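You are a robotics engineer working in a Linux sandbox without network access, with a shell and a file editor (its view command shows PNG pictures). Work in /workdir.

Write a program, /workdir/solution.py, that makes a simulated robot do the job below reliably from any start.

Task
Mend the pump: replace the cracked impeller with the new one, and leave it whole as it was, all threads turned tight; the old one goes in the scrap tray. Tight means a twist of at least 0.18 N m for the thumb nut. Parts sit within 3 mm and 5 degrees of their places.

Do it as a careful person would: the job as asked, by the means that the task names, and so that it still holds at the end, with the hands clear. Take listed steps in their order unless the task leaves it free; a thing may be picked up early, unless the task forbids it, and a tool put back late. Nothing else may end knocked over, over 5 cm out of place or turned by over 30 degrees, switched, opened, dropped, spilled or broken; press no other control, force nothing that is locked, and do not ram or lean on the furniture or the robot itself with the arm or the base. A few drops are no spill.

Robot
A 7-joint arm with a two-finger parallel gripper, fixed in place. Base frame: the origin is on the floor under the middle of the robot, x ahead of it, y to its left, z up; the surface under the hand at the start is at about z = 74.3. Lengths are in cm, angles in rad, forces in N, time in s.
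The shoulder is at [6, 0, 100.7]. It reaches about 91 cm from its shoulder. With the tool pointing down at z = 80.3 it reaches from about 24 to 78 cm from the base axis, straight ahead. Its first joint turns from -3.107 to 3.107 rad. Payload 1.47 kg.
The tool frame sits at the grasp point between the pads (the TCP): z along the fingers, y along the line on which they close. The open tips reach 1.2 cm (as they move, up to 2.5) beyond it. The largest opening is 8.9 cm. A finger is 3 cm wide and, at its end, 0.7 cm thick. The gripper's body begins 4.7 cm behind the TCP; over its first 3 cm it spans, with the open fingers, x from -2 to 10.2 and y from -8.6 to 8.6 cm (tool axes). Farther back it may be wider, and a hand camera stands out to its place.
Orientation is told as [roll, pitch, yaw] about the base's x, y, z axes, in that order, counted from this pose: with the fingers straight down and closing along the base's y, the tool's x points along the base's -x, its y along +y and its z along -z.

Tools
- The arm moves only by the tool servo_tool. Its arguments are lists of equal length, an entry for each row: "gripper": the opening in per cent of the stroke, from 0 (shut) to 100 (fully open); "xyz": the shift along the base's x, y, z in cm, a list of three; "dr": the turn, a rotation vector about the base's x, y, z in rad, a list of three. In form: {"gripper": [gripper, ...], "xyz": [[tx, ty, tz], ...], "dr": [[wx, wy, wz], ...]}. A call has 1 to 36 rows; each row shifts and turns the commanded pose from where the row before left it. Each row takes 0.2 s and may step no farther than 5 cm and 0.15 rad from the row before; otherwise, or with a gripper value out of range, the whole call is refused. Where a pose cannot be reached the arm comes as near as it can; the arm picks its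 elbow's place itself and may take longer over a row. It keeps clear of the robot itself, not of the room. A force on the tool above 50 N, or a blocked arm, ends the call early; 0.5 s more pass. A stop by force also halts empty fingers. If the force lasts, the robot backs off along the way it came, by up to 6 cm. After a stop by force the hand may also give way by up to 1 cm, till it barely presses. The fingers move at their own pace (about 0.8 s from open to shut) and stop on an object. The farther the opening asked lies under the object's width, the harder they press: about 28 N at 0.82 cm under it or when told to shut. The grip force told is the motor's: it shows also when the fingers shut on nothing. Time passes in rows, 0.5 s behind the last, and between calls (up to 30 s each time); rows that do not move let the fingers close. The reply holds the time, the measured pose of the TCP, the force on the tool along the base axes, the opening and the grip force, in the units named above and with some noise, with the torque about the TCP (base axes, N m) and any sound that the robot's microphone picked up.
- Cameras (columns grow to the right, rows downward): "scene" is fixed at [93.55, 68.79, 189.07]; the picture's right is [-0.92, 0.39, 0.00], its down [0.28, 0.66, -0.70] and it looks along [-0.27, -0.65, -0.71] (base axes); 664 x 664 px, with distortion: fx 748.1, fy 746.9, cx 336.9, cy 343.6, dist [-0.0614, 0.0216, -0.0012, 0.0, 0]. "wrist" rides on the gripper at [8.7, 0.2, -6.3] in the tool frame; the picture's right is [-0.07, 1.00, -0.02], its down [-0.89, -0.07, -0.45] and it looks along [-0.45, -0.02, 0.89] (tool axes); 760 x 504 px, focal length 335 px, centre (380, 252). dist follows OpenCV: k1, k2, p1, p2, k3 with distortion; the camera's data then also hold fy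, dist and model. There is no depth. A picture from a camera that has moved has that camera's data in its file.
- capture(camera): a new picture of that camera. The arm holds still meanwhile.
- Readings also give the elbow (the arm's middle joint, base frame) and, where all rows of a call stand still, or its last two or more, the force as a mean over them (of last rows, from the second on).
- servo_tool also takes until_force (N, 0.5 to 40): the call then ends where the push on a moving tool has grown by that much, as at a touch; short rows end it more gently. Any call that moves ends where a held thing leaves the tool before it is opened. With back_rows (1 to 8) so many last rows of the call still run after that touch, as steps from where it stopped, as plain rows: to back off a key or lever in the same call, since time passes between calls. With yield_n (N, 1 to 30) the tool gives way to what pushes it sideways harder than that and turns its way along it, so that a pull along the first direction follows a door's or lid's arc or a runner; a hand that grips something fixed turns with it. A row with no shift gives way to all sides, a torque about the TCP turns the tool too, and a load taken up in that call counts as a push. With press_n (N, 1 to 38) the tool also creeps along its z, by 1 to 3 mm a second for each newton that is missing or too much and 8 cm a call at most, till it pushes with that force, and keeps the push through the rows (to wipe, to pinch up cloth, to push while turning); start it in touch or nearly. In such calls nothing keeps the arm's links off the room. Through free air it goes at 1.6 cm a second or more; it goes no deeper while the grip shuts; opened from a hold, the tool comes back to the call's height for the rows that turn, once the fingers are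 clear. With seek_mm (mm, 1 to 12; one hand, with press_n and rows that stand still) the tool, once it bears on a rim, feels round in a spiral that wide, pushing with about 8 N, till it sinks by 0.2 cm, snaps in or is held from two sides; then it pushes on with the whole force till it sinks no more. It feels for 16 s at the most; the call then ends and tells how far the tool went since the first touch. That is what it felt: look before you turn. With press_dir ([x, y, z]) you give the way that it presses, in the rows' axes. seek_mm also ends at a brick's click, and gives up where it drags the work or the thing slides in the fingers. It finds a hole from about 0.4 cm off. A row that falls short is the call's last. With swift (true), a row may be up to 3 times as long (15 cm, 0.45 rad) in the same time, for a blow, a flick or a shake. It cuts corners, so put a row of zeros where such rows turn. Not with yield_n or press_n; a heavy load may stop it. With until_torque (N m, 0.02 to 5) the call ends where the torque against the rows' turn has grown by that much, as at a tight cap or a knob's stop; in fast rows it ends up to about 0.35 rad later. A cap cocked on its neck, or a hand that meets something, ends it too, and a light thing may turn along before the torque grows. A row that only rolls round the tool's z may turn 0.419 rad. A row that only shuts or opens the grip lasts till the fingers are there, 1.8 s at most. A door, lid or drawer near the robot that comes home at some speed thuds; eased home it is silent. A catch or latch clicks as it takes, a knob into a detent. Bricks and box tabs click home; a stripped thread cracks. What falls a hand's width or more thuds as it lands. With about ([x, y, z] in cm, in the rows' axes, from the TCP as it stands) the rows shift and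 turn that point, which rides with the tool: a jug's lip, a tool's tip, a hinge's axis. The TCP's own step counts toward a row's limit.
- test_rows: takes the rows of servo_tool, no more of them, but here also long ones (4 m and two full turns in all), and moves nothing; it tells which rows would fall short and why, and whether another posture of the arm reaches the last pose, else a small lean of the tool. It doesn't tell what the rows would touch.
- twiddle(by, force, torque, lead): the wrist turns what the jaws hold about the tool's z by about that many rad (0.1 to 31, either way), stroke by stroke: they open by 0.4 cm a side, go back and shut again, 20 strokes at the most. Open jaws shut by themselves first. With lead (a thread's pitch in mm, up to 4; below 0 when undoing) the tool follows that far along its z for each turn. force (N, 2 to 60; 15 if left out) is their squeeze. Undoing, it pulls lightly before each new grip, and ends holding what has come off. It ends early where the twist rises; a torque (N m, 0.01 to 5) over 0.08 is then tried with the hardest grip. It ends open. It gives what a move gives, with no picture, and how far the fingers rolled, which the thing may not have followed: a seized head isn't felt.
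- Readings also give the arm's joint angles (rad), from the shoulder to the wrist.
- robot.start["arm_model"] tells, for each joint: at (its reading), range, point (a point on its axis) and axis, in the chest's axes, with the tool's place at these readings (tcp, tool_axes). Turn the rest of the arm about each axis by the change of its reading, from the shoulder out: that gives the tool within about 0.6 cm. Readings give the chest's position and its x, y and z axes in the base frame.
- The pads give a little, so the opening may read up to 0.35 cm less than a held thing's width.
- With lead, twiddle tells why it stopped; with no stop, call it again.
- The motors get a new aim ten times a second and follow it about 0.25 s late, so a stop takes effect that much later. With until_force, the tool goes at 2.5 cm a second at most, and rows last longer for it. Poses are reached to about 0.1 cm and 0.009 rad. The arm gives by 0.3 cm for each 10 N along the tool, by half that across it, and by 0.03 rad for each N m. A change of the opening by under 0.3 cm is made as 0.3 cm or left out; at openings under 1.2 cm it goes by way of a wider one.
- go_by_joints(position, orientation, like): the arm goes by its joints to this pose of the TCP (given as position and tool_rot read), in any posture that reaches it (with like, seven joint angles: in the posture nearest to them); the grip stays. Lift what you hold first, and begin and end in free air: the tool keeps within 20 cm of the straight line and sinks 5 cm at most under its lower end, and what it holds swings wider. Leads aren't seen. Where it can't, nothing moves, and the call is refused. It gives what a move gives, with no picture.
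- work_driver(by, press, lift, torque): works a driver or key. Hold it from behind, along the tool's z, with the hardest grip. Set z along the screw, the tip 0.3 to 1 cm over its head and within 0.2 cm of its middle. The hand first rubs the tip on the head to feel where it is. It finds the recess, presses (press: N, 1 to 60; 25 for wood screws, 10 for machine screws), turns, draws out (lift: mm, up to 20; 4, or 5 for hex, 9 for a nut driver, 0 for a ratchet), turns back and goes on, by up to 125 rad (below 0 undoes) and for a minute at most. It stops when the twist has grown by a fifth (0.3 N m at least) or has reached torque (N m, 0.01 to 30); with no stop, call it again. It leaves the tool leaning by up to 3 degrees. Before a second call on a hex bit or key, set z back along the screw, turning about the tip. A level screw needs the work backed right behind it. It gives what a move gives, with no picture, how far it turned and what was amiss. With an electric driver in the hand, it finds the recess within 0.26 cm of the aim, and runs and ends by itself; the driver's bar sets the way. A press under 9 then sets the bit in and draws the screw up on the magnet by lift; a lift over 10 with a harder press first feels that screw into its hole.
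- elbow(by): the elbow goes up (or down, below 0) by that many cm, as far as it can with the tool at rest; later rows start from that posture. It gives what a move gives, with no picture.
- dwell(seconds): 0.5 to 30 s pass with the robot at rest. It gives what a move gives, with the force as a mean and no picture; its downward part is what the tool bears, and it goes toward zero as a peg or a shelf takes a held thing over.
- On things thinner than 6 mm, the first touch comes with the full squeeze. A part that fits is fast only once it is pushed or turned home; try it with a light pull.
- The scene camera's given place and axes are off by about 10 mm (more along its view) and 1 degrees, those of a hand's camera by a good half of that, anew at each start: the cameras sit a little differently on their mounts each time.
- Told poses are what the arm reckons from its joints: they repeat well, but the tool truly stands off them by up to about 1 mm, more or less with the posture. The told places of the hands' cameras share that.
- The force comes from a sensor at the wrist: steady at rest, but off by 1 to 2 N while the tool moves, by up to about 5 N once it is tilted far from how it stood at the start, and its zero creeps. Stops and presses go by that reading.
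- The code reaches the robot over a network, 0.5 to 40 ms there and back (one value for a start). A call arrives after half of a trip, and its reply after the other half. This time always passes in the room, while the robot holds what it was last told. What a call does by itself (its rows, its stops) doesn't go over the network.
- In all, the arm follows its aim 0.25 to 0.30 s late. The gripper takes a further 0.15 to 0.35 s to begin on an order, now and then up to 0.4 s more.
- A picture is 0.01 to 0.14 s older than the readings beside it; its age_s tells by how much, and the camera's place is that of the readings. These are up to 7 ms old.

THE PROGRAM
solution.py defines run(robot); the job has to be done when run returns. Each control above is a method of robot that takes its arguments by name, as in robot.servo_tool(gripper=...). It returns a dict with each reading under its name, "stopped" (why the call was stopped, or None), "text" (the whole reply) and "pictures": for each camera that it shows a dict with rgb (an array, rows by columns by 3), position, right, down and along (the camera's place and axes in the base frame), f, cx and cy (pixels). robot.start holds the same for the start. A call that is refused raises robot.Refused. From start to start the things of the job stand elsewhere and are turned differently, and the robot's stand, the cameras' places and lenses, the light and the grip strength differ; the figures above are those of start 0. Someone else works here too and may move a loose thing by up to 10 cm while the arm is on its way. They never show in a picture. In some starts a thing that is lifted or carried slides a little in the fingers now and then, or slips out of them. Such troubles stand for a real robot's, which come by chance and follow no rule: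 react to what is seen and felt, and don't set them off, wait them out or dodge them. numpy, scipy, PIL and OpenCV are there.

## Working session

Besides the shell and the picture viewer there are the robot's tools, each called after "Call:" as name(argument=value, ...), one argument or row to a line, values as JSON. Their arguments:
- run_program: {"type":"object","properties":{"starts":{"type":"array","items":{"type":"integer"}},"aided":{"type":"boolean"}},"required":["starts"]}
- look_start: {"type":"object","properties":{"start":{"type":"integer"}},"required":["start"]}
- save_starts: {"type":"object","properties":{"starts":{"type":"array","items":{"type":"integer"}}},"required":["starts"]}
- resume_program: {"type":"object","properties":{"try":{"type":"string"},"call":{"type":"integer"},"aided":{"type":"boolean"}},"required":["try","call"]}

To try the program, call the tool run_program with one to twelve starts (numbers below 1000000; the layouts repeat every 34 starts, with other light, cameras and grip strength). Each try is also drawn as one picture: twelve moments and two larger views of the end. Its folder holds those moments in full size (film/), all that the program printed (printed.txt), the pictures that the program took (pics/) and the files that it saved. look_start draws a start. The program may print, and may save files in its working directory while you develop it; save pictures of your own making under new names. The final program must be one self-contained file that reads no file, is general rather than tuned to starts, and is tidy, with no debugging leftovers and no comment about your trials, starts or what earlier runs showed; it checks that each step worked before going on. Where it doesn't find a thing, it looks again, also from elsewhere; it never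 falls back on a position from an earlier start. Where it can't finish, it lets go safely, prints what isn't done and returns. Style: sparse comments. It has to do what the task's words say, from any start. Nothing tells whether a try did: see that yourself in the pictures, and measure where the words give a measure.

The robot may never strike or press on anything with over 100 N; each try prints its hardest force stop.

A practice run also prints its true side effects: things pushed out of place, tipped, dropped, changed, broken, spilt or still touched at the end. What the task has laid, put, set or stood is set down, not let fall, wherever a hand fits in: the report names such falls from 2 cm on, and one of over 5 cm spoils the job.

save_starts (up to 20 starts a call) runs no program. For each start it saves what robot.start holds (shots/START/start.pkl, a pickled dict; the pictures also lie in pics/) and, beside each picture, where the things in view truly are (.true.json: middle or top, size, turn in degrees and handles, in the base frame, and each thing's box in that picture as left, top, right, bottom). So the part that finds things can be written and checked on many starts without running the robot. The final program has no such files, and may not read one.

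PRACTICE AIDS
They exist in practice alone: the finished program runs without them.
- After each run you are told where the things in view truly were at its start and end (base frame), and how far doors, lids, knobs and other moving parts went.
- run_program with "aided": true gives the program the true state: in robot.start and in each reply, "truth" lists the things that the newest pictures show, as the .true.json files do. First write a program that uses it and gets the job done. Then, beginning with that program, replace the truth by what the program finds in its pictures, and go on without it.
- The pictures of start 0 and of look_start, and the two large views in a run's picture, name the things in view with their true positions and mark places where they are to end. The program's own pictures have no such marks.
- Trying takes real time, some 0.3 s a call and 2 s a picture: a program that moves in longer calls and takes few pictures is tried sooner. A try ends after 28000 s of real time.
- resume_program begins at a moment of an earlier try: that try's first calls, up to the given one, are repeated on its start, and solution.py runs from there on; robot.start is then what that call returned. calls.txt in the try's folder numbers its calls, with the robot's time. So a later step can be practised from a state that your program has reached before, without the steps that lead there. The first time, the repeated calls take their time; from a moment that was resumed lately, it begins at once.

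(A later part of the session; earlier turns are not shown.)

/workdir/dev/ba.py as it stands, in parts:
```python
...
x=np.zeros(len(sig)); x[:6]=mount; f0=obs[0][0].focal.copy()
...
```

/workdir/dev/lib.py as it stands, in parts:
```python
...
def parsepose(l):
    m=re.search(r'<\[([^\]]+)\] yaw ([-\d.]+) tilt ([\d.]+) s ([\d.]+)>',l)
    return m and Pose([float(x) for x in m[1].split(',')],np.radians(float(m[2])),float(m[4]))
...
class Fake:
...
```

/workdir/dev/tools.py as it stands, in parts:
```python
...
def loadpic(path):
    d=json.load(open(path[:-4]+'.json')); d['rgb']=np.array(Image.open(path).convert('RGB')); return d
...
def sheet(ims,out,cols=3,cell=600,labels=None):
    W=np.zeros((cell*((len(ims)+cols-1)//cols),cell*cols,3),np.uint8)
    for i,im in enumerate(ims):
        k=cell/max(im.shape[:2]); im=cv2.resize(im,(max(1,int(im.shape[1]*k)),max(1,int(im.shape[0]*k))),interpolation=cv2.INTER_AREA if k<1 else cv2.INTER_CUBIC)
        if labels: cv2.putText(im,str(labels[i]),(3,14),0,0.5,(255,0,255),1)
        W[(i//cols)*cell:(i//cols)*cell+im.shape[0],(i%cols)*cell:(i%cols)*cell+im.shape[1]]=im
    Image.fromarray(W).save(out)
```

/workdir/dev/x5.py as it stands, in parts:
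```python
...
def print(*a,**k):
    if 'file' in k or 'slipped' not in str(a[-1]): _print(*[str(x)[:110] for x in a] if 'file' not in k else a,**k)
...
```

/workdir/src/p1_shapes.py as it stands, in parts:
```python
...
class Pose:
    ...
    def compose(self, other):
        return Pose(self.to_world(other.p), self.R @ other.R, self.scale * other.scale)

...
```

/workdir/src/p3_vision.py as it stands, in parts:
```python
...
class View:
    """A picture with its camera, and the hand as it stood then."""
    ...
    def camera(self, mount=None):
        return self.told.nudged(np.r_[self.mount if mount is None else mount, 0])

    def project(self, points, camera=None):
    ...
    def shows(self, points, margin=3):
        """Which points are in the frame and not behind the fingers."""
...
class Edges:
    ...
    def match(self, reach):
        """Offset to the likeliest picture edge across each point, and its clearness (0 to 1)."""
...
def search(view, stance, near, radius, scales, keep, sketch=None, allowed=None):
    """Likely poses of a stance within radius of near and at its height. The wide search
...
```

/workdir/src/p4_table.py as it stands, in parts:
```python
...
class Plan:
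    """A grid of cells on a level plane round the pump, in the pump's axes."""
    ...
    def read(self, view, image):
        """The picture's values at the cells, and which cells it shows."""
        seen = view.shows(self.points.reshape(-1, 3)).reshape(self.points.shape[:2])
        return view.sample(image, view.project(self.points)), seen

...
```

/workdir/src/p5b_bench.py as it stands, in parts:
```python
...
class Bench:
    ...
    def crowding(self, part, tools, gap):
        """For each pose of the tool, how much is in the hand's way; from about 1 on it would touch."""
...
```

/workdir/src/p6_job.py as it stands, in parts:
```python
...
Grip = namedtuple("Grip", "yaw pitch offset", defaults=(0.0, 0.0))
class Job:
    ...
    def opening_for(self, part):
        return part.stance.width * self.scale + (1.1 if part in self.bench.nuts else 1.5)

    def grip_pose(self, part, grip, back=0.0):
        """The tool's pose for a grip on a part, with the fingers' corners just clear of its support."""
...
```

```bash
cd /workdir && cat >> dev/lib.py <<'EOF'
def dec2(x,parts):
    if x[0]=='P': return Pose(*x[1:])
    if x[0]=='T': return parts[x[1]]
    if x[0]=='S': return parts[x[1][0]].stances[x[1][1]]
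    if x[0]=='D': return {dec2(k,parts):dec2(v,parts) for k,v in x[1]}
    if x[0]=='L': return dict(list=list,tuple=tuple,set=set)[x[1]](dec2(v,parts) for v in x[2])
    return x[1].astype(float) if getattr(x[1],'dtype',0)==np.float16 else x[1]
class Run2:
    """new-format runs: job state at a call, and views by call number"""
    def __init__(s,run,start):
        s.dir=d=f'runs/{run:03d}_start{start}'; s.start=start
        s.states=sorted(int(re.findall(r'_(\d+)\.bin',f)[0]) for f in glob.glob(d+'/state_*.bin'))
        s.lines=open(d+'/log.txt').read().split('\n')
        pics=sorted((f for f in glob.glob(d+'/pics/*.png') if '/000_' not in f),key=lambda f:int(f.split('/')[-1].split('_')[0])); s.caps={}; gap=8.88; k=0
        for i,l in enumerate(s.lines):
            m=re.search(r' gap ([\d.]+)',l)
            if m: gap=float(m[1])
            m=re.match(r'  #(\d+) capture',l)
            if m and k<len(pics): s.caps[int(m[1])]=(pics[k],gap,s.lines[i+1]); k+=1
        s.last=s.job(10**6)
    def job(s,n):
        n=max([k for k in s.states if k<=n] or s.states[:1])
        st=pickle.loads(zlib.decompress(open(f'{s.dir}/state_{n}.bin','rb').read()))
        j=Job(Fake(s.start)); P=j.bench.parts; vars(j.bench).update(dec2(st['bench'],P)); vars(j.arm).update(dec2(st['arm'],P)); j.bench.plan=Plan(j.bench.pump)
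        for p,q in zip(P,st['parts']): vars(p).update(dec2(q,P))
        return j
    def view(s,n):
        f,gap,_=s.caps[n]
        if 'scene' in f: return View(loadpic(f))
        v=View(loadpic(f),gap=gap,mount=s.last.arm.mount.copy()); v.tool=v.told.compose(s.last.arm.tool_in_camera); return v
    def find(s,pat): return [n for n,(f,g,l) in s.caps.items() if re.search(pat,l)]
EOF
cat > dev/t16.py <<'EOF'
exec(open('dev/lib.py').read())
r=Run2(28,108); ns=[n for n in r.caps if n>140][:10]; print(ns)
ims=[r.view(n).rgb for n in ns[:8]]+[r.view(list(r.caps)[-1]).rgb]
sheet(ims,'v/a.png',3,600,ns[:8]+['scene'])
EOF
python dev/t16.py; sed -n 150,162p runs/028_start108/log.txt | cut -c1-200
```

```text
[143, 145, 147, 149, 151, 153, 155, 157, 159, 161]
  #133 servo 14 [0.0, 0.0, 0.09, 5.4]  t 261.7 p [51.89, -31.9, 93.24] r [0.003, 0.002, -1.046] F [0.9, -0.3, 0.0] T 0.0 gap 2.55 27.4 q [-1.2, 0.4, 0.6, 1.7, -0.3, 1.1, -2.5] 
  #134 servo 1 [0.07, -0.05, 0.26, 0.0]  t 262.4 p [51.97, -31.93, 93.52] r [0.003, 0.002, -1.047] F [0.4, 0.3, -0.4] T 0.0 gap 2.55 27.7 q [-1.2, 0.4, 0.6, 1.7, -0.3, 1.1, -2.5] 
  #135 servo 1 [0.05, -0.03, 0.25, 0.0]  t 263.2 p [52.05, -31.97, 93.79] r [0.003, 0.002, -1.047] F [0.7, 0.1, -0.3] T 0.0 gap 2.55 27.7 q [-1.2, 0.4, 0.6, 1.7, -0.2, 1.1, -2.5] 
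  #136 servo 5 [0.0, 0.0, 2.0, 0.0]  t 264.7 p [52.03, -32.01, 95.84] r [0.003, 0.002, -1.047] F [0.7, -0.1, -0.4] T 0.0 gap 2.55 28.0 q [-1.2, 0.4, 0.6, 1.7, -0.2, 1.2, -2.5] 
> park thumb nutB @ 136
< choose_spot thumb nutB [] = [[53.8, -4.89, 74.97], -2.1]  
  #137 servo 2 [-0.0, -0.0, 1.0, -0.0]  t 265.9 p [52.02, -32.01, 96.76] r [-0.004, 0.005, -1.047] F [0.3, 0.3, -0.1] T 0.0 gap 2.55 28.0 q [-1.1, 0.4, 0.6, 1.6, -0.2, 1.2, -2.5] 
  #138 servo 15 [1.53, 22.45, 0.07, 0.0]  t 269.4 p [53.49, -9.45, 96.78] r [-0.004, -0.009, -1.049] F [0.2, -0.2, 0.0] T 0.01 gap 4.05 0.1 q [-1.0, 0.1, 0.8, 2.0, -0.1, 1.1, -2.2] ['heard: thud']
  #139 servo 1 [0, 0, 0, 0]  t 270.7 p [53.5, -9.44, 96.79] r [-0.003, -0.009, -1.048] F [0.3, -0.3, -0.1] T 0.0 gap 0.0 19.8 q [-1.0, 0.1, 0.8, 2.0, -0.1, 1.1, -2.2] 
SIMULATED DROP
  #140 dwell 0  {'econds': 3} t 274.2 p [53.5, -9.44, 96.79] r [-0.003, -0.009, -1.048] F [0.4, -0.3, 0.0] T 0.01 gap 0.0 19.3 q [-1.0, 0.1, 0.8, 2.0, -0.1, 1.1, -2.2] 
!!! Mishap the thumb nut slipped from the fingers
=== STEP 2 take off the second thumb nut @ 140
```

View /workdir/v/a.png

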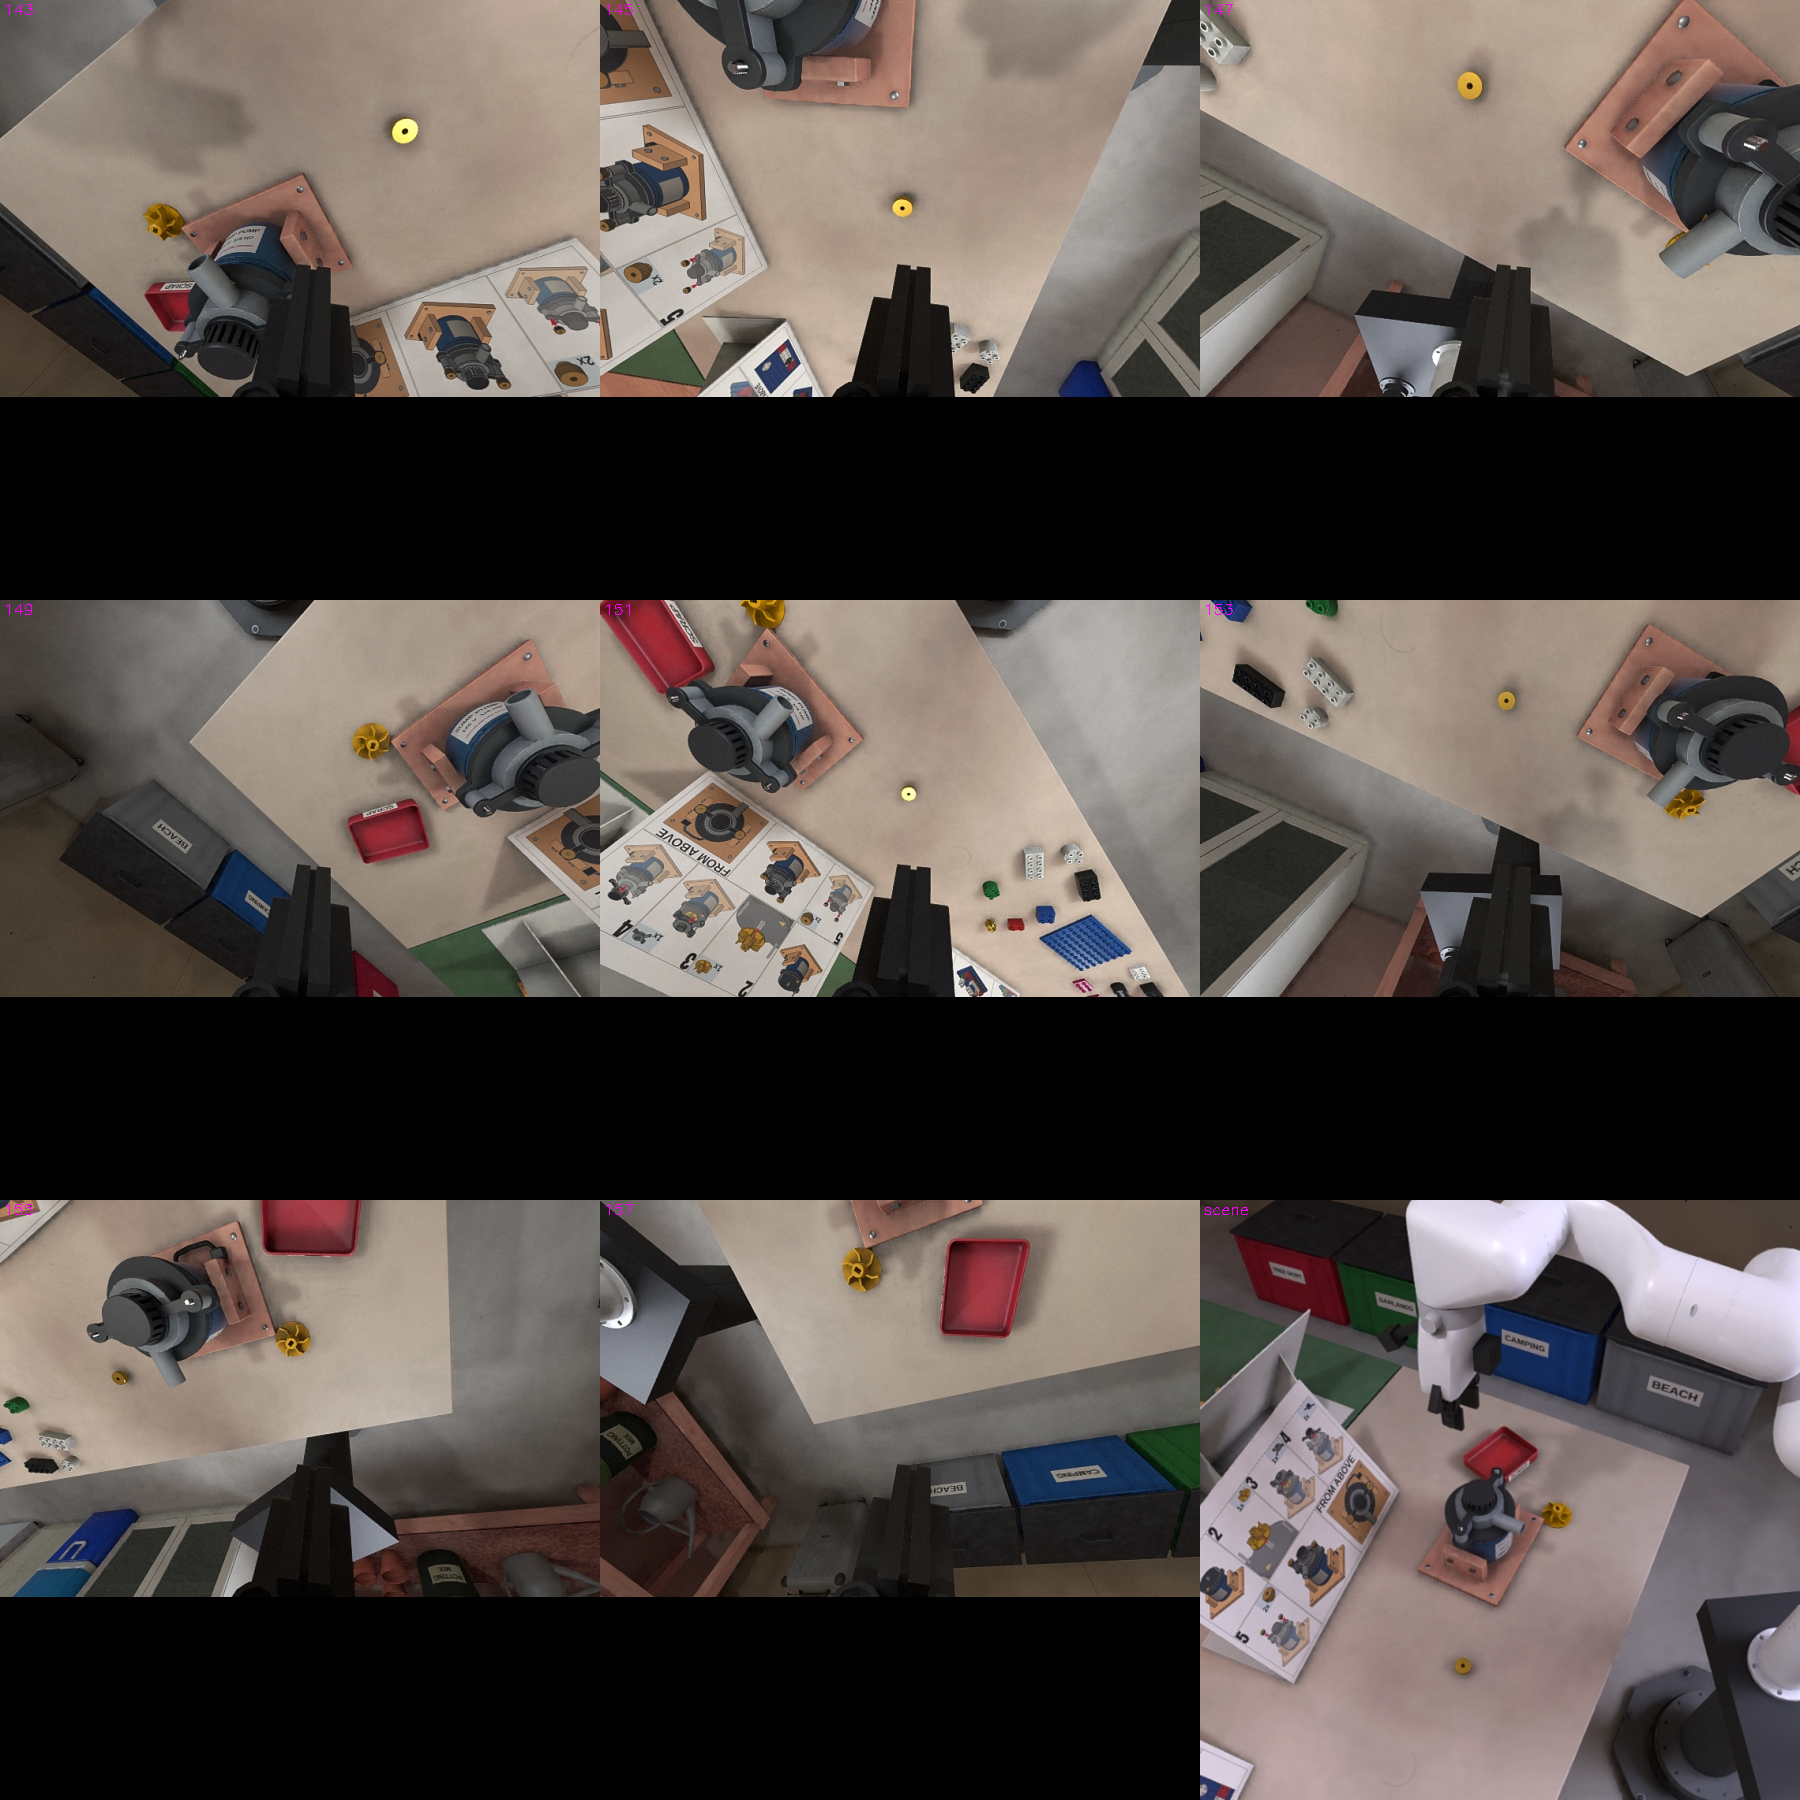

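```bash
cd /workdir && for d in runs/02[0-3]_* runs/027_*; do s=$(grep -h -i "slipped" $d/printed.txt | sed -E 's/ from the fingers//' | tr '\n' ';' | cut -c1-170); e=$(tail -1 $d/printed.txt | cut -c1-60); echo "$(basename $d): $s => $e"; done
```

```text
020_start10:  => DROP housing 347.6 [ 60.1  -13.2   83.38]
020_start11:  => Refused: it found no way there; nothing moved
020_start12:  => 
020_start13:  => TROUBLE the thumb nut could not be picked up
020_start14:  => 
020_start15:  => Refused: it found no way there; nothing moved
020_start16:  => 
020_start17:  => 
020_start18:  => 
020_start3:  => DROP thumb nut 299.8 [ 61.48 -28.24  96.9 ]
020_start5:  => DROP housing 528.4 [ 69.69 -13.45  88.81]
020_start7:  => TROUBLE a thumb nut does not take on its thread
021_start0:  => 
021_start11: TROUBLE the new impeller slipped; => TROUBLE the new impeller slipped from the fingers
021_start12:  => 
021_start14:  => 
021_start16:  => 
021_start17: TROUBLE the strainer slipped; => TROUBLE the strainer slipped from the fingers
021_start18:  => 
021_start2:  => 
021_start25:  => 
021_start4:  => 
021_start8:  => 
021_start9:  => 
022_start0: #169 step 4 the housing slipped; => The pump is mended, and the cracked impeller is in the scrap
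022_start11: #68 step 1 the thumb nut slipped;#268 step 7 the housing slipped;#354 step 9 the thumb nut slipped; => The pump is mended, and the cracked impeller is in the scrap
022_start13:  => The pump is mended, and the cracked impeller is in the scrap
022_start15:  => The pump is mended, and the cracked impeller is in the scrap
023_start1: #87 step 1 the thumb nut slipped; => The pump is mended, and the cracked impeller is in the scrap
023_start19:  => The pump is mended, and the cracked impeller is in the scrap
023_start20:  => The pump is mended, and the cracked impeller is in the scrap
023_start21: #156 step 4 the housing slipped;#398 step 10 the thumb nut slipped; => The pump is mended, and the cracked impeller is in the scrap
023_start22:  => The pump is mended, and the cracked impeller is in the scrap
023_start23: #181 step 3 the strainer slipped; => The pump is mended, and the cracked impeller is in the scrap
023_start24:  => The pump is mended, and the cracked impeller is in the scrap
023_start26:  => The pump is mended, and the cracked impeller is in the scrap
023_start27:  => The pump is mended, and the cracked impeller is in the scrap
023_start28:  => The pump is mended, and the cracked impeller is in the scrap
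023_start29:  => The pump is mended, and the cracked impeller is in the scrap
023_start7: #127 step 2 the thumb nut slipped;#353 step 9 the thumb nut slipped; => The pump is mended, and the cracked impeller is in the scrap
027_start1001:  => The pump is mended, and the cracked impeller is in the scrap
027_start2002:  => The pump is mended, and the cracked impeller is in the scrap
```

```bash
cd /workdir && cat > dev/t17.py <<'EOF'
import glob,re,collections,sys
import numpy as np
for pat in sys.argv[1:]:
    D=collections.defaultdict(list)
    for d in sorted(glob.glob('runs/'+pat)):
        try: L=[l for l in open(d+'/log.txt').read().split('\n') if not l.startswith('  #')]
        except: continue
        for i,l in enumerate(L[:-3]):
            if l.startswith('< hover') and 'True' in l and L[i+1].startswith('< seek'):
                m=re.search(r'seek +(\w+ ?\w*).*?= ([-\d.]+) (\S+)',L[i+1])
                nxt=[x for x in L[i+2:i+5] if x.startswith('< close_on')]
                D[(m[1].rstrip('AB '),m[3],'took' if nxt and 'True' in nxt[0] else 'fail' if nxt else '-')].append(float(m[2]))
    print(pat)
    for k,v in sorted(D.items()): print('  ',k,len(v),np.percentile(v,[0,10,50,90,100]).round(2))
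EOF
python dev/t17.py '02[23]_*' '028_*'; grep -h TRUTH runs/028_*/log.txt | sed -E "s/\('leaflet[^)]*\)//; s/pump //g; s/ impeller//g; s/thumb //g; s/, /,/g" | cut -c1-260; for d in runs/028_*; do echo $d $(tail -2 $d/printed.txt | cut -c1-80); done
```

```text
02[23]_*
   ('cracked impeller', 'st0.00', 'took') 16 [0.64 0.66 0.7  0.72 0.73]
   ('housing', 'st0.00', '-') 2 [0.77 0.77 0.78 0.78 0.78]
   ('housing', 'st0.00', 'took') 18 [0.71 0.73 0.77 0.79 0.8 ]
   ('new impeller', 'st0.00', 'took') 16 [0.65 0.72 0.78 0.82 0.84]
   ('strainer', 'st0.00', '-') 2 [0.17 0.22 0.42 0.61 0.66]
   ('strainer', 'st0.00', 'took') 16 [0.62 0.66 0.74 0.77 0.8 ]
   ('strainer', 'st3.14', '-') 2 [0.14 0.14 0.15 0.16 0.16]
   ('thumb nut', 'st0.00', '-') 2 [0.79 0.79 0.81 0.83 0.83]
   ('thumb nut', 'st0.00', 'took') 36 [0.66 0.67 0.74 0.81 0.83]
   ('thumb nut', 'st1.57', '-') 4 [0.68 0.7  0.74 0.81 0.83]
   ('thumb nut', 'st3.14', '-') 6 [0.74 0.74 0.76 0.82 0.82]
   ('thumb nut', 'st3.14', 'took') 3 [0.73 0.73 0.75 0.78 0.79]
028_*
   ('cracked impeller', 'st0.00', '-') 5 [0.   0.02 0.09 0.26 0.37]
   ('cracked impeller', 'st0.00', 'fail') 1 [0.37 0.37 0.37 0.37 0.37]
   ('cracked impeller', 'st0.00', 'took') 7 [0.63 0.67 0.71 0.76 0.78]
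   ('cracked impeller', 'st2.56', '-') 18 [-0.11 -0.1   0.18  0.4   0.42]
   ('cracked impeller', 'st2.56', 'took') 3 [0.39 0.46 0.73 0.74 0.74]
   ('housing', 'st0.00', '-') 48 [0.09 0.15 0.22 0.3  0.75]
   ('housing', 'st0.00', 'took') 6 [0.55 0.62 0.7  0.78 0.79]
   ('new impeller', 'st0.00', 'took') 9 [0.72 0.74 0.82 0.84 0.85]
   ('new impeller', 'st2.56', '-') 14 [0.33 0.69 0.83 0.87 0.87]
   ('new impeller', 'st2.56', 'took') 3 [0.35 0.41 0.66 0.79 0.82]
   ('strainer', 'st0.00', '-') 49 [0.09 0.13 0.23 0.32 0.74]
   ('strainer', 'st0.00', 'took') 5 [0.7  0.7  0.72 0.73 0.73]
   ('strainer', 'st3.14', '-') 45 [0.07 0.12 0.24 0.35 0.61]
   ('strainer', 'st3.14', 'took') 4 [0.52 0.54 0.6  0.61 0.62]
   ('thumb nut', 'st0.00', '-') 14 [0.06 0.09 0.26 0.4  0.76]
   ('thumb nut', 'st0.00', 'took') 4 [0.71 0.72 0.74 0.74 0.74]
   ('thumb nut', 'st0.89', '-') 30 [-0.18  0.03  0.26  0.42  0.49]
   ('thumb nut', 'st1.57', '-') 44 [-0.11  0.02  0.19  0.39  0.46]
   ('thumb nut', 'st3.14', '-') 19 [0.08 0.2  0.34 0.72 0.72]
   ('thumb nut', 'st3.14', 'took') 1 [0.74 0.74 0.74 0.74 0.74]
TRUTH []
TRUTH [('new',[12.1,-43.9,74.4],0),('strainer',[46.3,-24.6,74.5],0),('nut',[54.7,-26.1,73.9],0),('cracked',[42.4,-43.9,86.7],0),('scrap tray',[24.7,-56.8,74.4],0)]
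TRUTH [('new',[40.7,-32.2,76.3],0),('housing',[53.2,-25.4,88.9],0),('strainer',[55.1,-26.5,90.7],0),('nut',[59.3,-3.5,75.8],0),('scrap tray',[50.5,-46.5,76.2],0),]
TRUTH [('new',[26.2,-23.0,75.6],0),('housing',[55.7,-16.1,76.2],0),('strainer',[46.5,-6.7,75.7],180),('nut',[54.1,-10.8,75.1],0),('nut',[60.5,-10.5,75.1],0),,('scrap tray',[32.1,-51.0,75.6],0)]
TRUTH [('new',[31.5,-50.2,87.8],0),('housing',[30.2,-48.1,88.1],0),('nut',[40.7,-33.8,73.9],180),('nut',[47.1,-29.5,73.9],0),('cracked',[17.4,-63.8,74.8],0),('scrap tray',[17.0,-62.9,74.3],0),]
TRUTH [('housing',[60.6,-29.7,87.9],0),('strainer',[62.3,-31.1,89.7],0),('nut',[66.4,-25.9,89.6],0),('cracked',[58.8,-54.0,75.2],0),]
TRUTH []
TRUTH [('new',[61.6,-27.8,88.2],0),('housing',[75.4,2.7,76.2],180),('strainer',[55.3,-7.1,75.7],0),('nut',[61.7,-7.8,75.1],0),('nut',[72.7,-18.1,75.6],90),('cracked',[51.5,-44.1,76.3],145),,('scrap tray',[51.1,-43.7,75.6],0)]
runs/028_start102 Stopped: the arm met something on its way. Not done: screw on the second thumb n drops in steps 5 5 8 10
runs/028_start105 Stopped: the housing is not to be seen. Not done: take off the housing; put the drops in steps 2 4
runs/028_start108 Stopped: the hand can't get at the thumb nut. Not done: take off the second thum drops in steps 2
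runs/028_start111 Stopped: the hand can't get at the cracked impeller. Not done: put the cracked i drops in steps 3 4 5 5
runs/028_start114 Stopped: the hand can't get at the strainer. Not done: fit the strainer; screw o drops in steps 1 3 6 6 8
runs/028_start117 Stopped: a place is out of the arm's reach. Not done: screw on the second thumb drops in steps 1 2 6 6 8 9
runs/028_start120 Stopped: the hand can't get at the strainer. Not done: fit the strainer; screw o drops in steps 2 3 6 8 8
runs/028_start123 Stopped: the hand can't get at the housing. Not done: fit the housing; fit the s drops in steps 2 5 7 7
```

```bash
cd /workdir && grep -n -E "stopped|blocked" runs/028_start102/log.txt | grep -v -i "torque\|touch\|grown" | sed -E 's/ q \[[^]]*\]//; s/, /,/g' | cut -c1-230 | head -12; awk '$1=="#1466"{f=1} $1=="#1484"{exit} f' runs/028_start102/log.txt | sed -E 's/ q \[[^]]*\]//; s/, /,/g' | cut -c1-190; grep "< survey" runs/028_start102/log.txt | cut -c1-100
```

```text
21:  #19 servo 33 [0.0,0.0,-8.0,0.0] {'_force': 2.5} t 60.9 p [60.13,-29.73,94.83] r [0.003,-0.002,-2.33] F [0.0,0.0,0.5] T 0.0 gap 0.0 22.1 ['stopped in row 27: the force on the tool changed by as much as was asked; the commanded
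95:  #82 servo 36 [0.0,0.0,-3.5,0.0] {'_force': 3.0} t 183.7 p [63.9,-8.46,77.17] r [-0.002,-0.03,-2.328] F [0.5,0.5,0.2] T 0.01 gap 2.67 28.2 ['stopped in row 15: the force on the tool changed by as much as was asked; the command
160:  #139 servo 36 [0.0,0.0,-3.5,0.0] {'_force': 3.0} t 291.2 p [67.93,-3.96,77.26] r [-0.003,0.003,-2.327] F [0.3,0.3,0.1] T 0.01 gap 2.67 27.9 ['stopped in row 16: the force on the tool changed by as much as was asked; the comm
184:  #155 servo 36 [0.0,0.0,-3.5,0.0] {'_force': 3.0} t 325.8 p [55.32,-8.52,77.65] r [0.0,0.002,-2.328] F [0.4,0.4,0.3] T -0.02 gap 5.45 27.7 ['stopped in row 15: the force on the tool changed by as much as was asked; the comman
208:  #171 servo 36 [0.0,0.0,-3.5,0.0] {'_force': 3.0} t 363.6 p [70.48,4.47,79.43] r [0.0,-0.004,-3.113] F [0.2,0.4,0.4] T -0.01 gap 3.99 27.9 ['stopped in row 14: the force on the tool changed by as much as was asked; the comman
311:  #236 servo 36 [0.0,0.0,-3.5,0.0] {'_force': 3.0} t 502.2 p [41.45,-40.74,79.02] r [0.002,0.003,-1.811] F [-0.1,0.0,0.6] T 0.0 gap 1.88 27.8 ['stopped in row 17: the force on the tool changed by as much as was asked; the comm
354:  #261 servo 25 [0.0,0.0,-2.4,0.0] {'_force': 3.0} t 541.4 p [60.13,-29.74,92.93] r [0.017,-0.005,-2.332] F [0.0,0.0,0.6] T 0.0 gap 1.88 28.0 ['stopped in row 10: the force on the tool changed by as much as was asked; the comm
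371:  #277 servo 23 [0.0,0.0,-2.27,0.0] {'_force': 3.0} t 558.0 p [60.1,-29.72,93.26] r [-0.005,-0.002,-2.33] F [0.0,0.2,0.4] T 0.0 gap 0.0 22.7 ['stopped in row 13: the force on the tool changed by as much as was asked; the comma
429:  #320 servo 36 [0.0,0.0,-4.45,0.0] {'_force': 3.0} t 615.9 p [60.08,-29.87,92.56] r [0.005,0.03,-2.375] F [0.1,-0.2,0.8] T 0.0 gap 3.96 27.6 ['stopped in row 36: the force on the tool changed by as much as was asked; the comm
435:  #325 servo 14 [0.0,0.0,-1.37,0.0] {'_force': 3.0} t 624.2 p [61.26,-30.8,93.48] r [-0.002,-0.006,-2.375] F [0.0,0.1,1.0] T -0.01 gap 0.0 21.6 ['stopped in row 11: the force on the tool changed by as much as was asked; the co
496:  #363 servo 36 [0.0,0.0,-3.5,0.0] {'_force': 3.0} t 714.0 p [50.34,-8.06,81.72] r [0.0,-0.888,-2.056] F [0.3,0.3,-0.1] T -0.01 gap 6.27 28.1 ['stopped in row 30: the force on the tool changed by as much as was asked; the comm
534:  #387 servo 21 [0.0,0.0,-2.04,0.0] {'_force': 3.0} t 758.3 p [60.15,-29.82,92.89] r [0.002,0.018,-2.33] F [-0.6,0.1,-0.2] T 0.0 gap 5.45 27.6 ['stopped in row 19: the force on the tool changed by as much as was asked; the com
  #1466 go_by 0  {'sition': [52.44,-8.4,110.37]} t 8196.2 p [52.44,-8.44,110.31] r [0.002,-0.002,0.262] F [-0.8,0.2,-0.2] T 0.05 gap 3.8 0.0 
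  #1467 capture
< seek  thumb nutB True [st1.57] = -0.21 st1.57 <[59.37,-36.74,75.64] yaw -44.4 tilt 38.0 s 1.051>  
< seek  thumb nutB = 0.33 st1.57 <[61.65,-23.67,75.55] yaw -127.3 tilt 0.0 s 1.051> (12.0s) 
  #1468 go_by 0  {'sition': [60.89,-9.62,110.37]} t 8212.1 p [60.91,-9.62,110.38] r [0.001,0.002,2.971] F [-0.4,0.7,-0.3] T 0.06 gap 3.8 0.0 
  #1469 capture
< seek  thumb nutB True [st1.57] = -0.14 st1.57 <[59.39,-36.94,75.84] yaw -51.0 tilt 31.6 s 1.051>  
< seek  thumb nutB = 0.40 st0.89 <[46.58,-50.18,74.37] yaw -148.4 tilt 0.0 s 1.051> (11.5s) 
  #1470 go_by 0  {'sition': [43.55,-41.17,110.37]} t 8226.0 p [43.58,-41.09,110.39] r [0.0,-0.003,2.309] F [-0.7,0.1,0.0] T 0.05 gap 3.8 0.0 
  #1471 capture
< seek  thumb nutB True [st1.57] = 0.24 st1.57 <[61.38,-37.59,75.55] yaw 131.7 tilt 0.0 s 1.051>  
< seek  thumb nutB = 0.32 st1.57 <[63.7,-37.85,74.37] yaw -47.2 tilt 0.0 s 1.051> (13.0s) 
  #1472 go_by 0  {'sition': [46.88,-47.56,110.37]} t 8242.5 p [46.82,-47.54,110.37] r [0.04,0.0,-2.407] F [-0.4,0.6,-0.4] T 0.06 gap 3.8 0.1 
  #1473 capture
< seek  thumb nutB True [st1.57] = -0.12 st1.57 <[59.44,-36.39,75.64] yaw -55.0 tilt 24.0 s 1.051>  
< seek  thumb nutB = 0.32 st1.57 <[50.44,-33.4,74.31] yaw 44.5 tilt 17.1 s 1.051> (6.1s) 
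  #1474 go_by 0  {'sition': [68.08,-9.0,110.37]} t 8253.0 p [68.12,-9.01,110.32] r [-0.038,0.002,1.395] F [-0.8,0.8,-0.3] T 0.05 gap 3.8 0.1 
  #1475 capture
< seek  thumb nutB True [st1.57] = -0.12 st1.57 <[59.44,-36.39,75.64] yaw -55.0 tilt 24.0 s 1.051>  
< seek  thumb nutB = 0.36 st0.00 <[88.06,11.31,74.37] yaw 0.0 tilt 0.0 s 1.051> (6.2s) 
  #1476 go_by 0  {'sition': [61.86,-30.69,110.37]} t 8261.9 p [61.81,-30.71,110.36] r [-0.005,0.082,2.643] F [-0.5,0.6,0.2] T 0.06 gap 3.8 0.2 
  #1477 capture
< seek  thumb nutB True [st1.57] = 0.31 st1.57 <[61.64,-38.77,75.55] yaw 129.1 tilt 0.0 s 1.051>  
< seek  thumb nutB = 0.29 st1.57 <[65.28,-35.57,90.97] yaw 137.5 tilt 0.0 s 1.051> (16.5s) 
< choose_grip thumb nutB [G(-2.27,0.00,0.00),G(-2.22,-0.45,-0.45),G(2.18,0.00,-1.30)] = G(2.95,0.00,-0.45)  
  #1478 servo 1 [0.0,0.0,0.0,0.0]  t 8279.3 p [61.83,-30.68,110.36] r [-0.004,0.082,2.641] F [-0.8,0.6,-0.2] T 0.06 gap 3.8 0.1 
  #1479 go_by 0  {'sition': [68.32,-27.5,99.48]} t 8281.1 p [68.27,-27.55,99.49] r [0.009,0.04,2.946] F [-0.3,0.2,-0.1] T 0.06 gap 3.8 0.0 
  #1480 servo 6 [0.05,0.05,-17.79,0.0] {'_force': 6} t 8288.1 p [68.29,-27.52,84.29] r [0.002,0.005,2.944] F [-1.0,0.2,-1.1] T 0.06 gap 3.8 0.1 ['stopped in row 5: the force on the tool chan
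< hover thumb nutB G(2.95,0.00,-0.45) = False  
> locate thumb nutB @ 1480
  #1481 servo 7 [-0.07,0.04,15.19,0.0]  t 8289.9 p [68.01,-27.19,84.28] r [-0.049,-0.071,2.99] F [2.7,-1.5,-3.2] T 0.19 gap 3.8 0.6 ['stopped in row 5: the force on the tool passed its limit
  #1482 go_by 0  {'sition': [67.88,-27.42,99.48]} t 8291.0 p [67.93,-27.04,84.28] r [-0.072,-0.119,3.0] F [4.7,-2.4,-4.3] T 0.25 gap 3.83 0.4 ['stopped: the force on the tool passed its limi
!!! Mishap the arm met something on its way
=== STEP 10 screw on the second thumb nut @ 1482
> come_over thumb nutB [] @ 1482
> locate thumb nutB @ 1482
  #1483 servo 7 [1.64,-1.35,15.2,-0.0]  t 8292.7 p [67.92,-27.03,84.29] r [-0.066,-0.103,3.016] F [1.7,-0.2,-5.5] T 0.13 gap 3.76 0.0 ['stopped in row 6: the arm was blocked (hand on somethi
< survey <[60.11, -29.73, 74.37] yaw -133.4 tilt 0.0 s 1.051> [ 0.684  0.098  0.169 -0.009  0.003 -0
```

```bash
cd /workdir && cat > dev/t16.py <<'EOF'
exec(open('dev/lib.py').read())
r=Run2(28,123); P=np.array([75.4,2.7,76.2]); out=[]
for n in r.caps:
    if n>316 and n<760 and 'wrist' in r.caps[n][0]:
        v=r.view(n); px=v.project(P)
        if (px>90).all() and (px<v.size-90).all() and v.shows(P[None])[0]: out.append((round(float(np.linalg.norm(v.camera().p-P)),0),n))
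out=sorted(dict(out).items()); print(out)
ims=[]
for d,n in out[:4]:
    v=r.view(n); x,y=v.project(P).astype(int); h=int(335*10/d); ims.append(v.rgb[max(y-h,0):y+h,max(x-h,0):x+h])
sheet(ims,'v/a.png',2,560,[n for d,n in out])
EOF
python dev/t16.py
```

```text
[(14.0, 489), (15.0, 364), (29.0, 369), (30.0, 496), (31.0, 367), (42.0, 615), (43.0, 613), (45.0, 751), (46.0, 686), (47.0, 541), (51.0, 471), (52.0, 743), (53.0, 739)]
```

View /workdir/v/a.png

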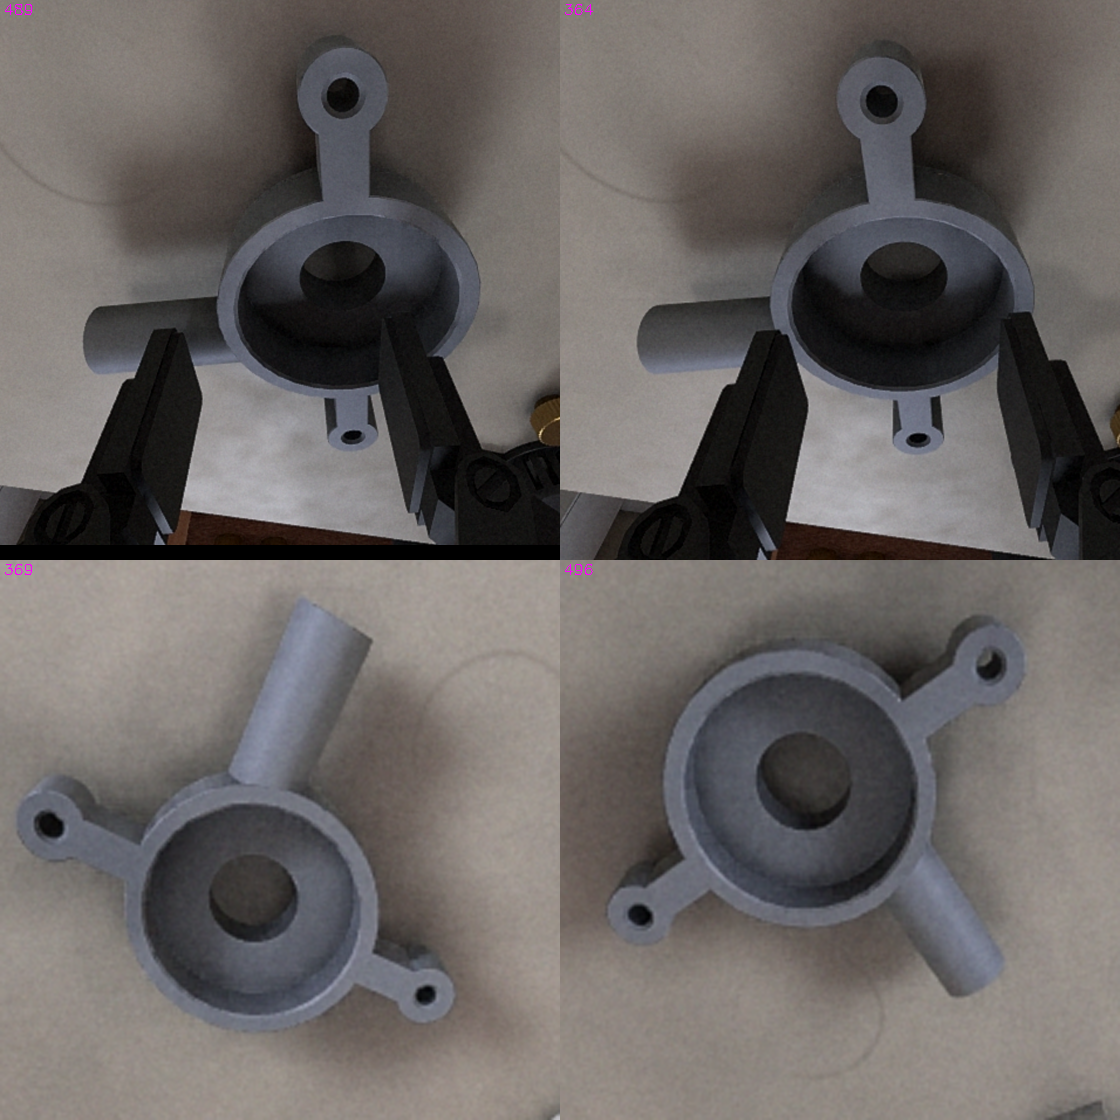

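```bash
cd /workdir && cat > dev/t18.py <<'EOF'
exec(open('dev/lib.py').read())
import collections
D=collections.defaultdict(list)
for d in sorted(glob.glob('runs/02[238]_*')):
    run,s=int(d[5:8]),int(d.split('start')[1]); r=Run2(run,s); n=0; L=r.lines; j=None; jn=-1
    for i,l in enumerate(L):
        m=re.match(r'  #(\d+)',l)
        if m: n=int(m[1])
        if l.startswith('> locate'): best=None
        if l.startswith('< hover'): best=None
        m=re.match(r'< seek .*= ([-\d.]+) st([\d.]+) (<.*>)',l)
        if m:
            c=(float(m[1]),float(m[2]),parsepose(m[3]))
            if best is None or c[0]>best[0]: best=c
        if l.startswith('< choose_grip') and best:
            k=max(x for x in r.states if x<=n)
            if k!=jn: j=r.job(n); jn=k
            name=l.split('choose_grip ')[1].split(' [')[0]
            part=[p for p in j.bench.parts if p.name+('' if not p.seat.p[0] else 'AB'[int(p.seat.p[0]>0)])==name][0]
            part.stance=min(part.stances,key=lambda t:abs(t.tilt-best[1])); part.pose=best[2]
            g=Grip(*map(float,re.findall(r'= G\(([^)]*)\)',l)[0].split(',')))
            c=j.bench.crowding(part,[j.grip_pose(part,g)],j.opening_for(part))[0]
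            nx=[x for x in L[i+1:i+40] if x.startswith(('< hover','< close_on','< choose_grip'))]
            if not nx: continue
            res='hit' if 'False' in nx[0] else 'took' if len(nx)>1 and 'close_on' in nx[1] and 'True' in nx[1] else 'nogrip' if len(nx)>1 and 'close_on' in nx[1] else 'hovered'
            D[res].append(round(float(c),1))
for k,v in D.items(): print(k,len(v),sorted(collections.Counter(v).items()))
EOF
python dev/t18.py
```

```text
hovered 306 [(0.0, 47), (0.1, 9), (0.2, 4), (0.3, 110), (0.4, 11), (0.5, 13), (0.6, 7), (0.7, 3), (0.8, 8), (0.9, 14), (1.0, 5), (1.1, 3), (1.2, 4), (1.3, 5), (1.4, 2), (1.5, 2), (1.6, 3), (1.7, 2), (1.8, 2), (1.9, 5), (2.0, 5), (2.1, 3), (2.2, 4), (2.3, 3), (2.4, 2), (2.6, 2), (2.7, 1), (2.8, 8), (2.9, 1), (3.0, 1), (3.1, 2), (3.4, 1), (3.5, 4), (3.6, 1), (4.0, 1), (4.2, 1), (4.3, 1), (4.4, 1), (4.9, 1), (5.0, 1), (8.5, 1), (10.3, 1), (12.0, 1)]
took 123 [(0.0, 86), (0.1, 5), (0.2, 13), (0.3, 16), (0.4, 2), (0.8, 1)]
hit 79 [(0.0, 1), (0.1, 5), (0.2, 3), (0.3, 4), (0.8, 1), (0.9, 1), (1.0, 1), (1.1, 2), (1.2, 1), (1.4, 1), (1.8, 3), (1.9, 1), (2.0, 1), (2.1, 3), (2.2, 1), (2.3, 1), (2.4, 1), (2.5, 2), (2.6, 1), (2.7, 1), (2.8, 4), (2.9, 1), (3.0, 1), (3.2, 1), (3.5, 2), (3.6, 2), (3.9, 2), (4.1, 2), (4.2, 4), (4.3, 3), (4.5, 2), (4.6, 2), (4.7, 1), (5.0, 1), (5.2, 1), (5.3, 2), (5.4, 1), (5.5, 1), (5.6, 1), (5.7, 2), (6.4, 1), (8.4, 1), (8.9, 4), (9.0, 1), (14.4, 1)]
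nogrip 1 [(0.2, 1)]
```

```bash
cd /workdir && cat dev/ed.py && cat > /tmp/e1.py <<'EOF'
exec(open('/workdir/dev/ed.py').read())
import inspect
print(inspect.signature(sub))
EOF
python /tmp/e1.py
```

```text
def sub(f,a,b):
    f='/workdir/src/'+f; s=open(f).read(); assert s.count(a)==1,(f,a,s.count(a)); open(f,'w').write(s.replace(a,b))
def between(f,a,b,new):
    f='/workdir/src/'+f; s=open(f).read(); i=s.index(a); k=s.index(b,i+1); open(f,'w').write(s[:i]+new+s[k:])
(f, a, b)
```

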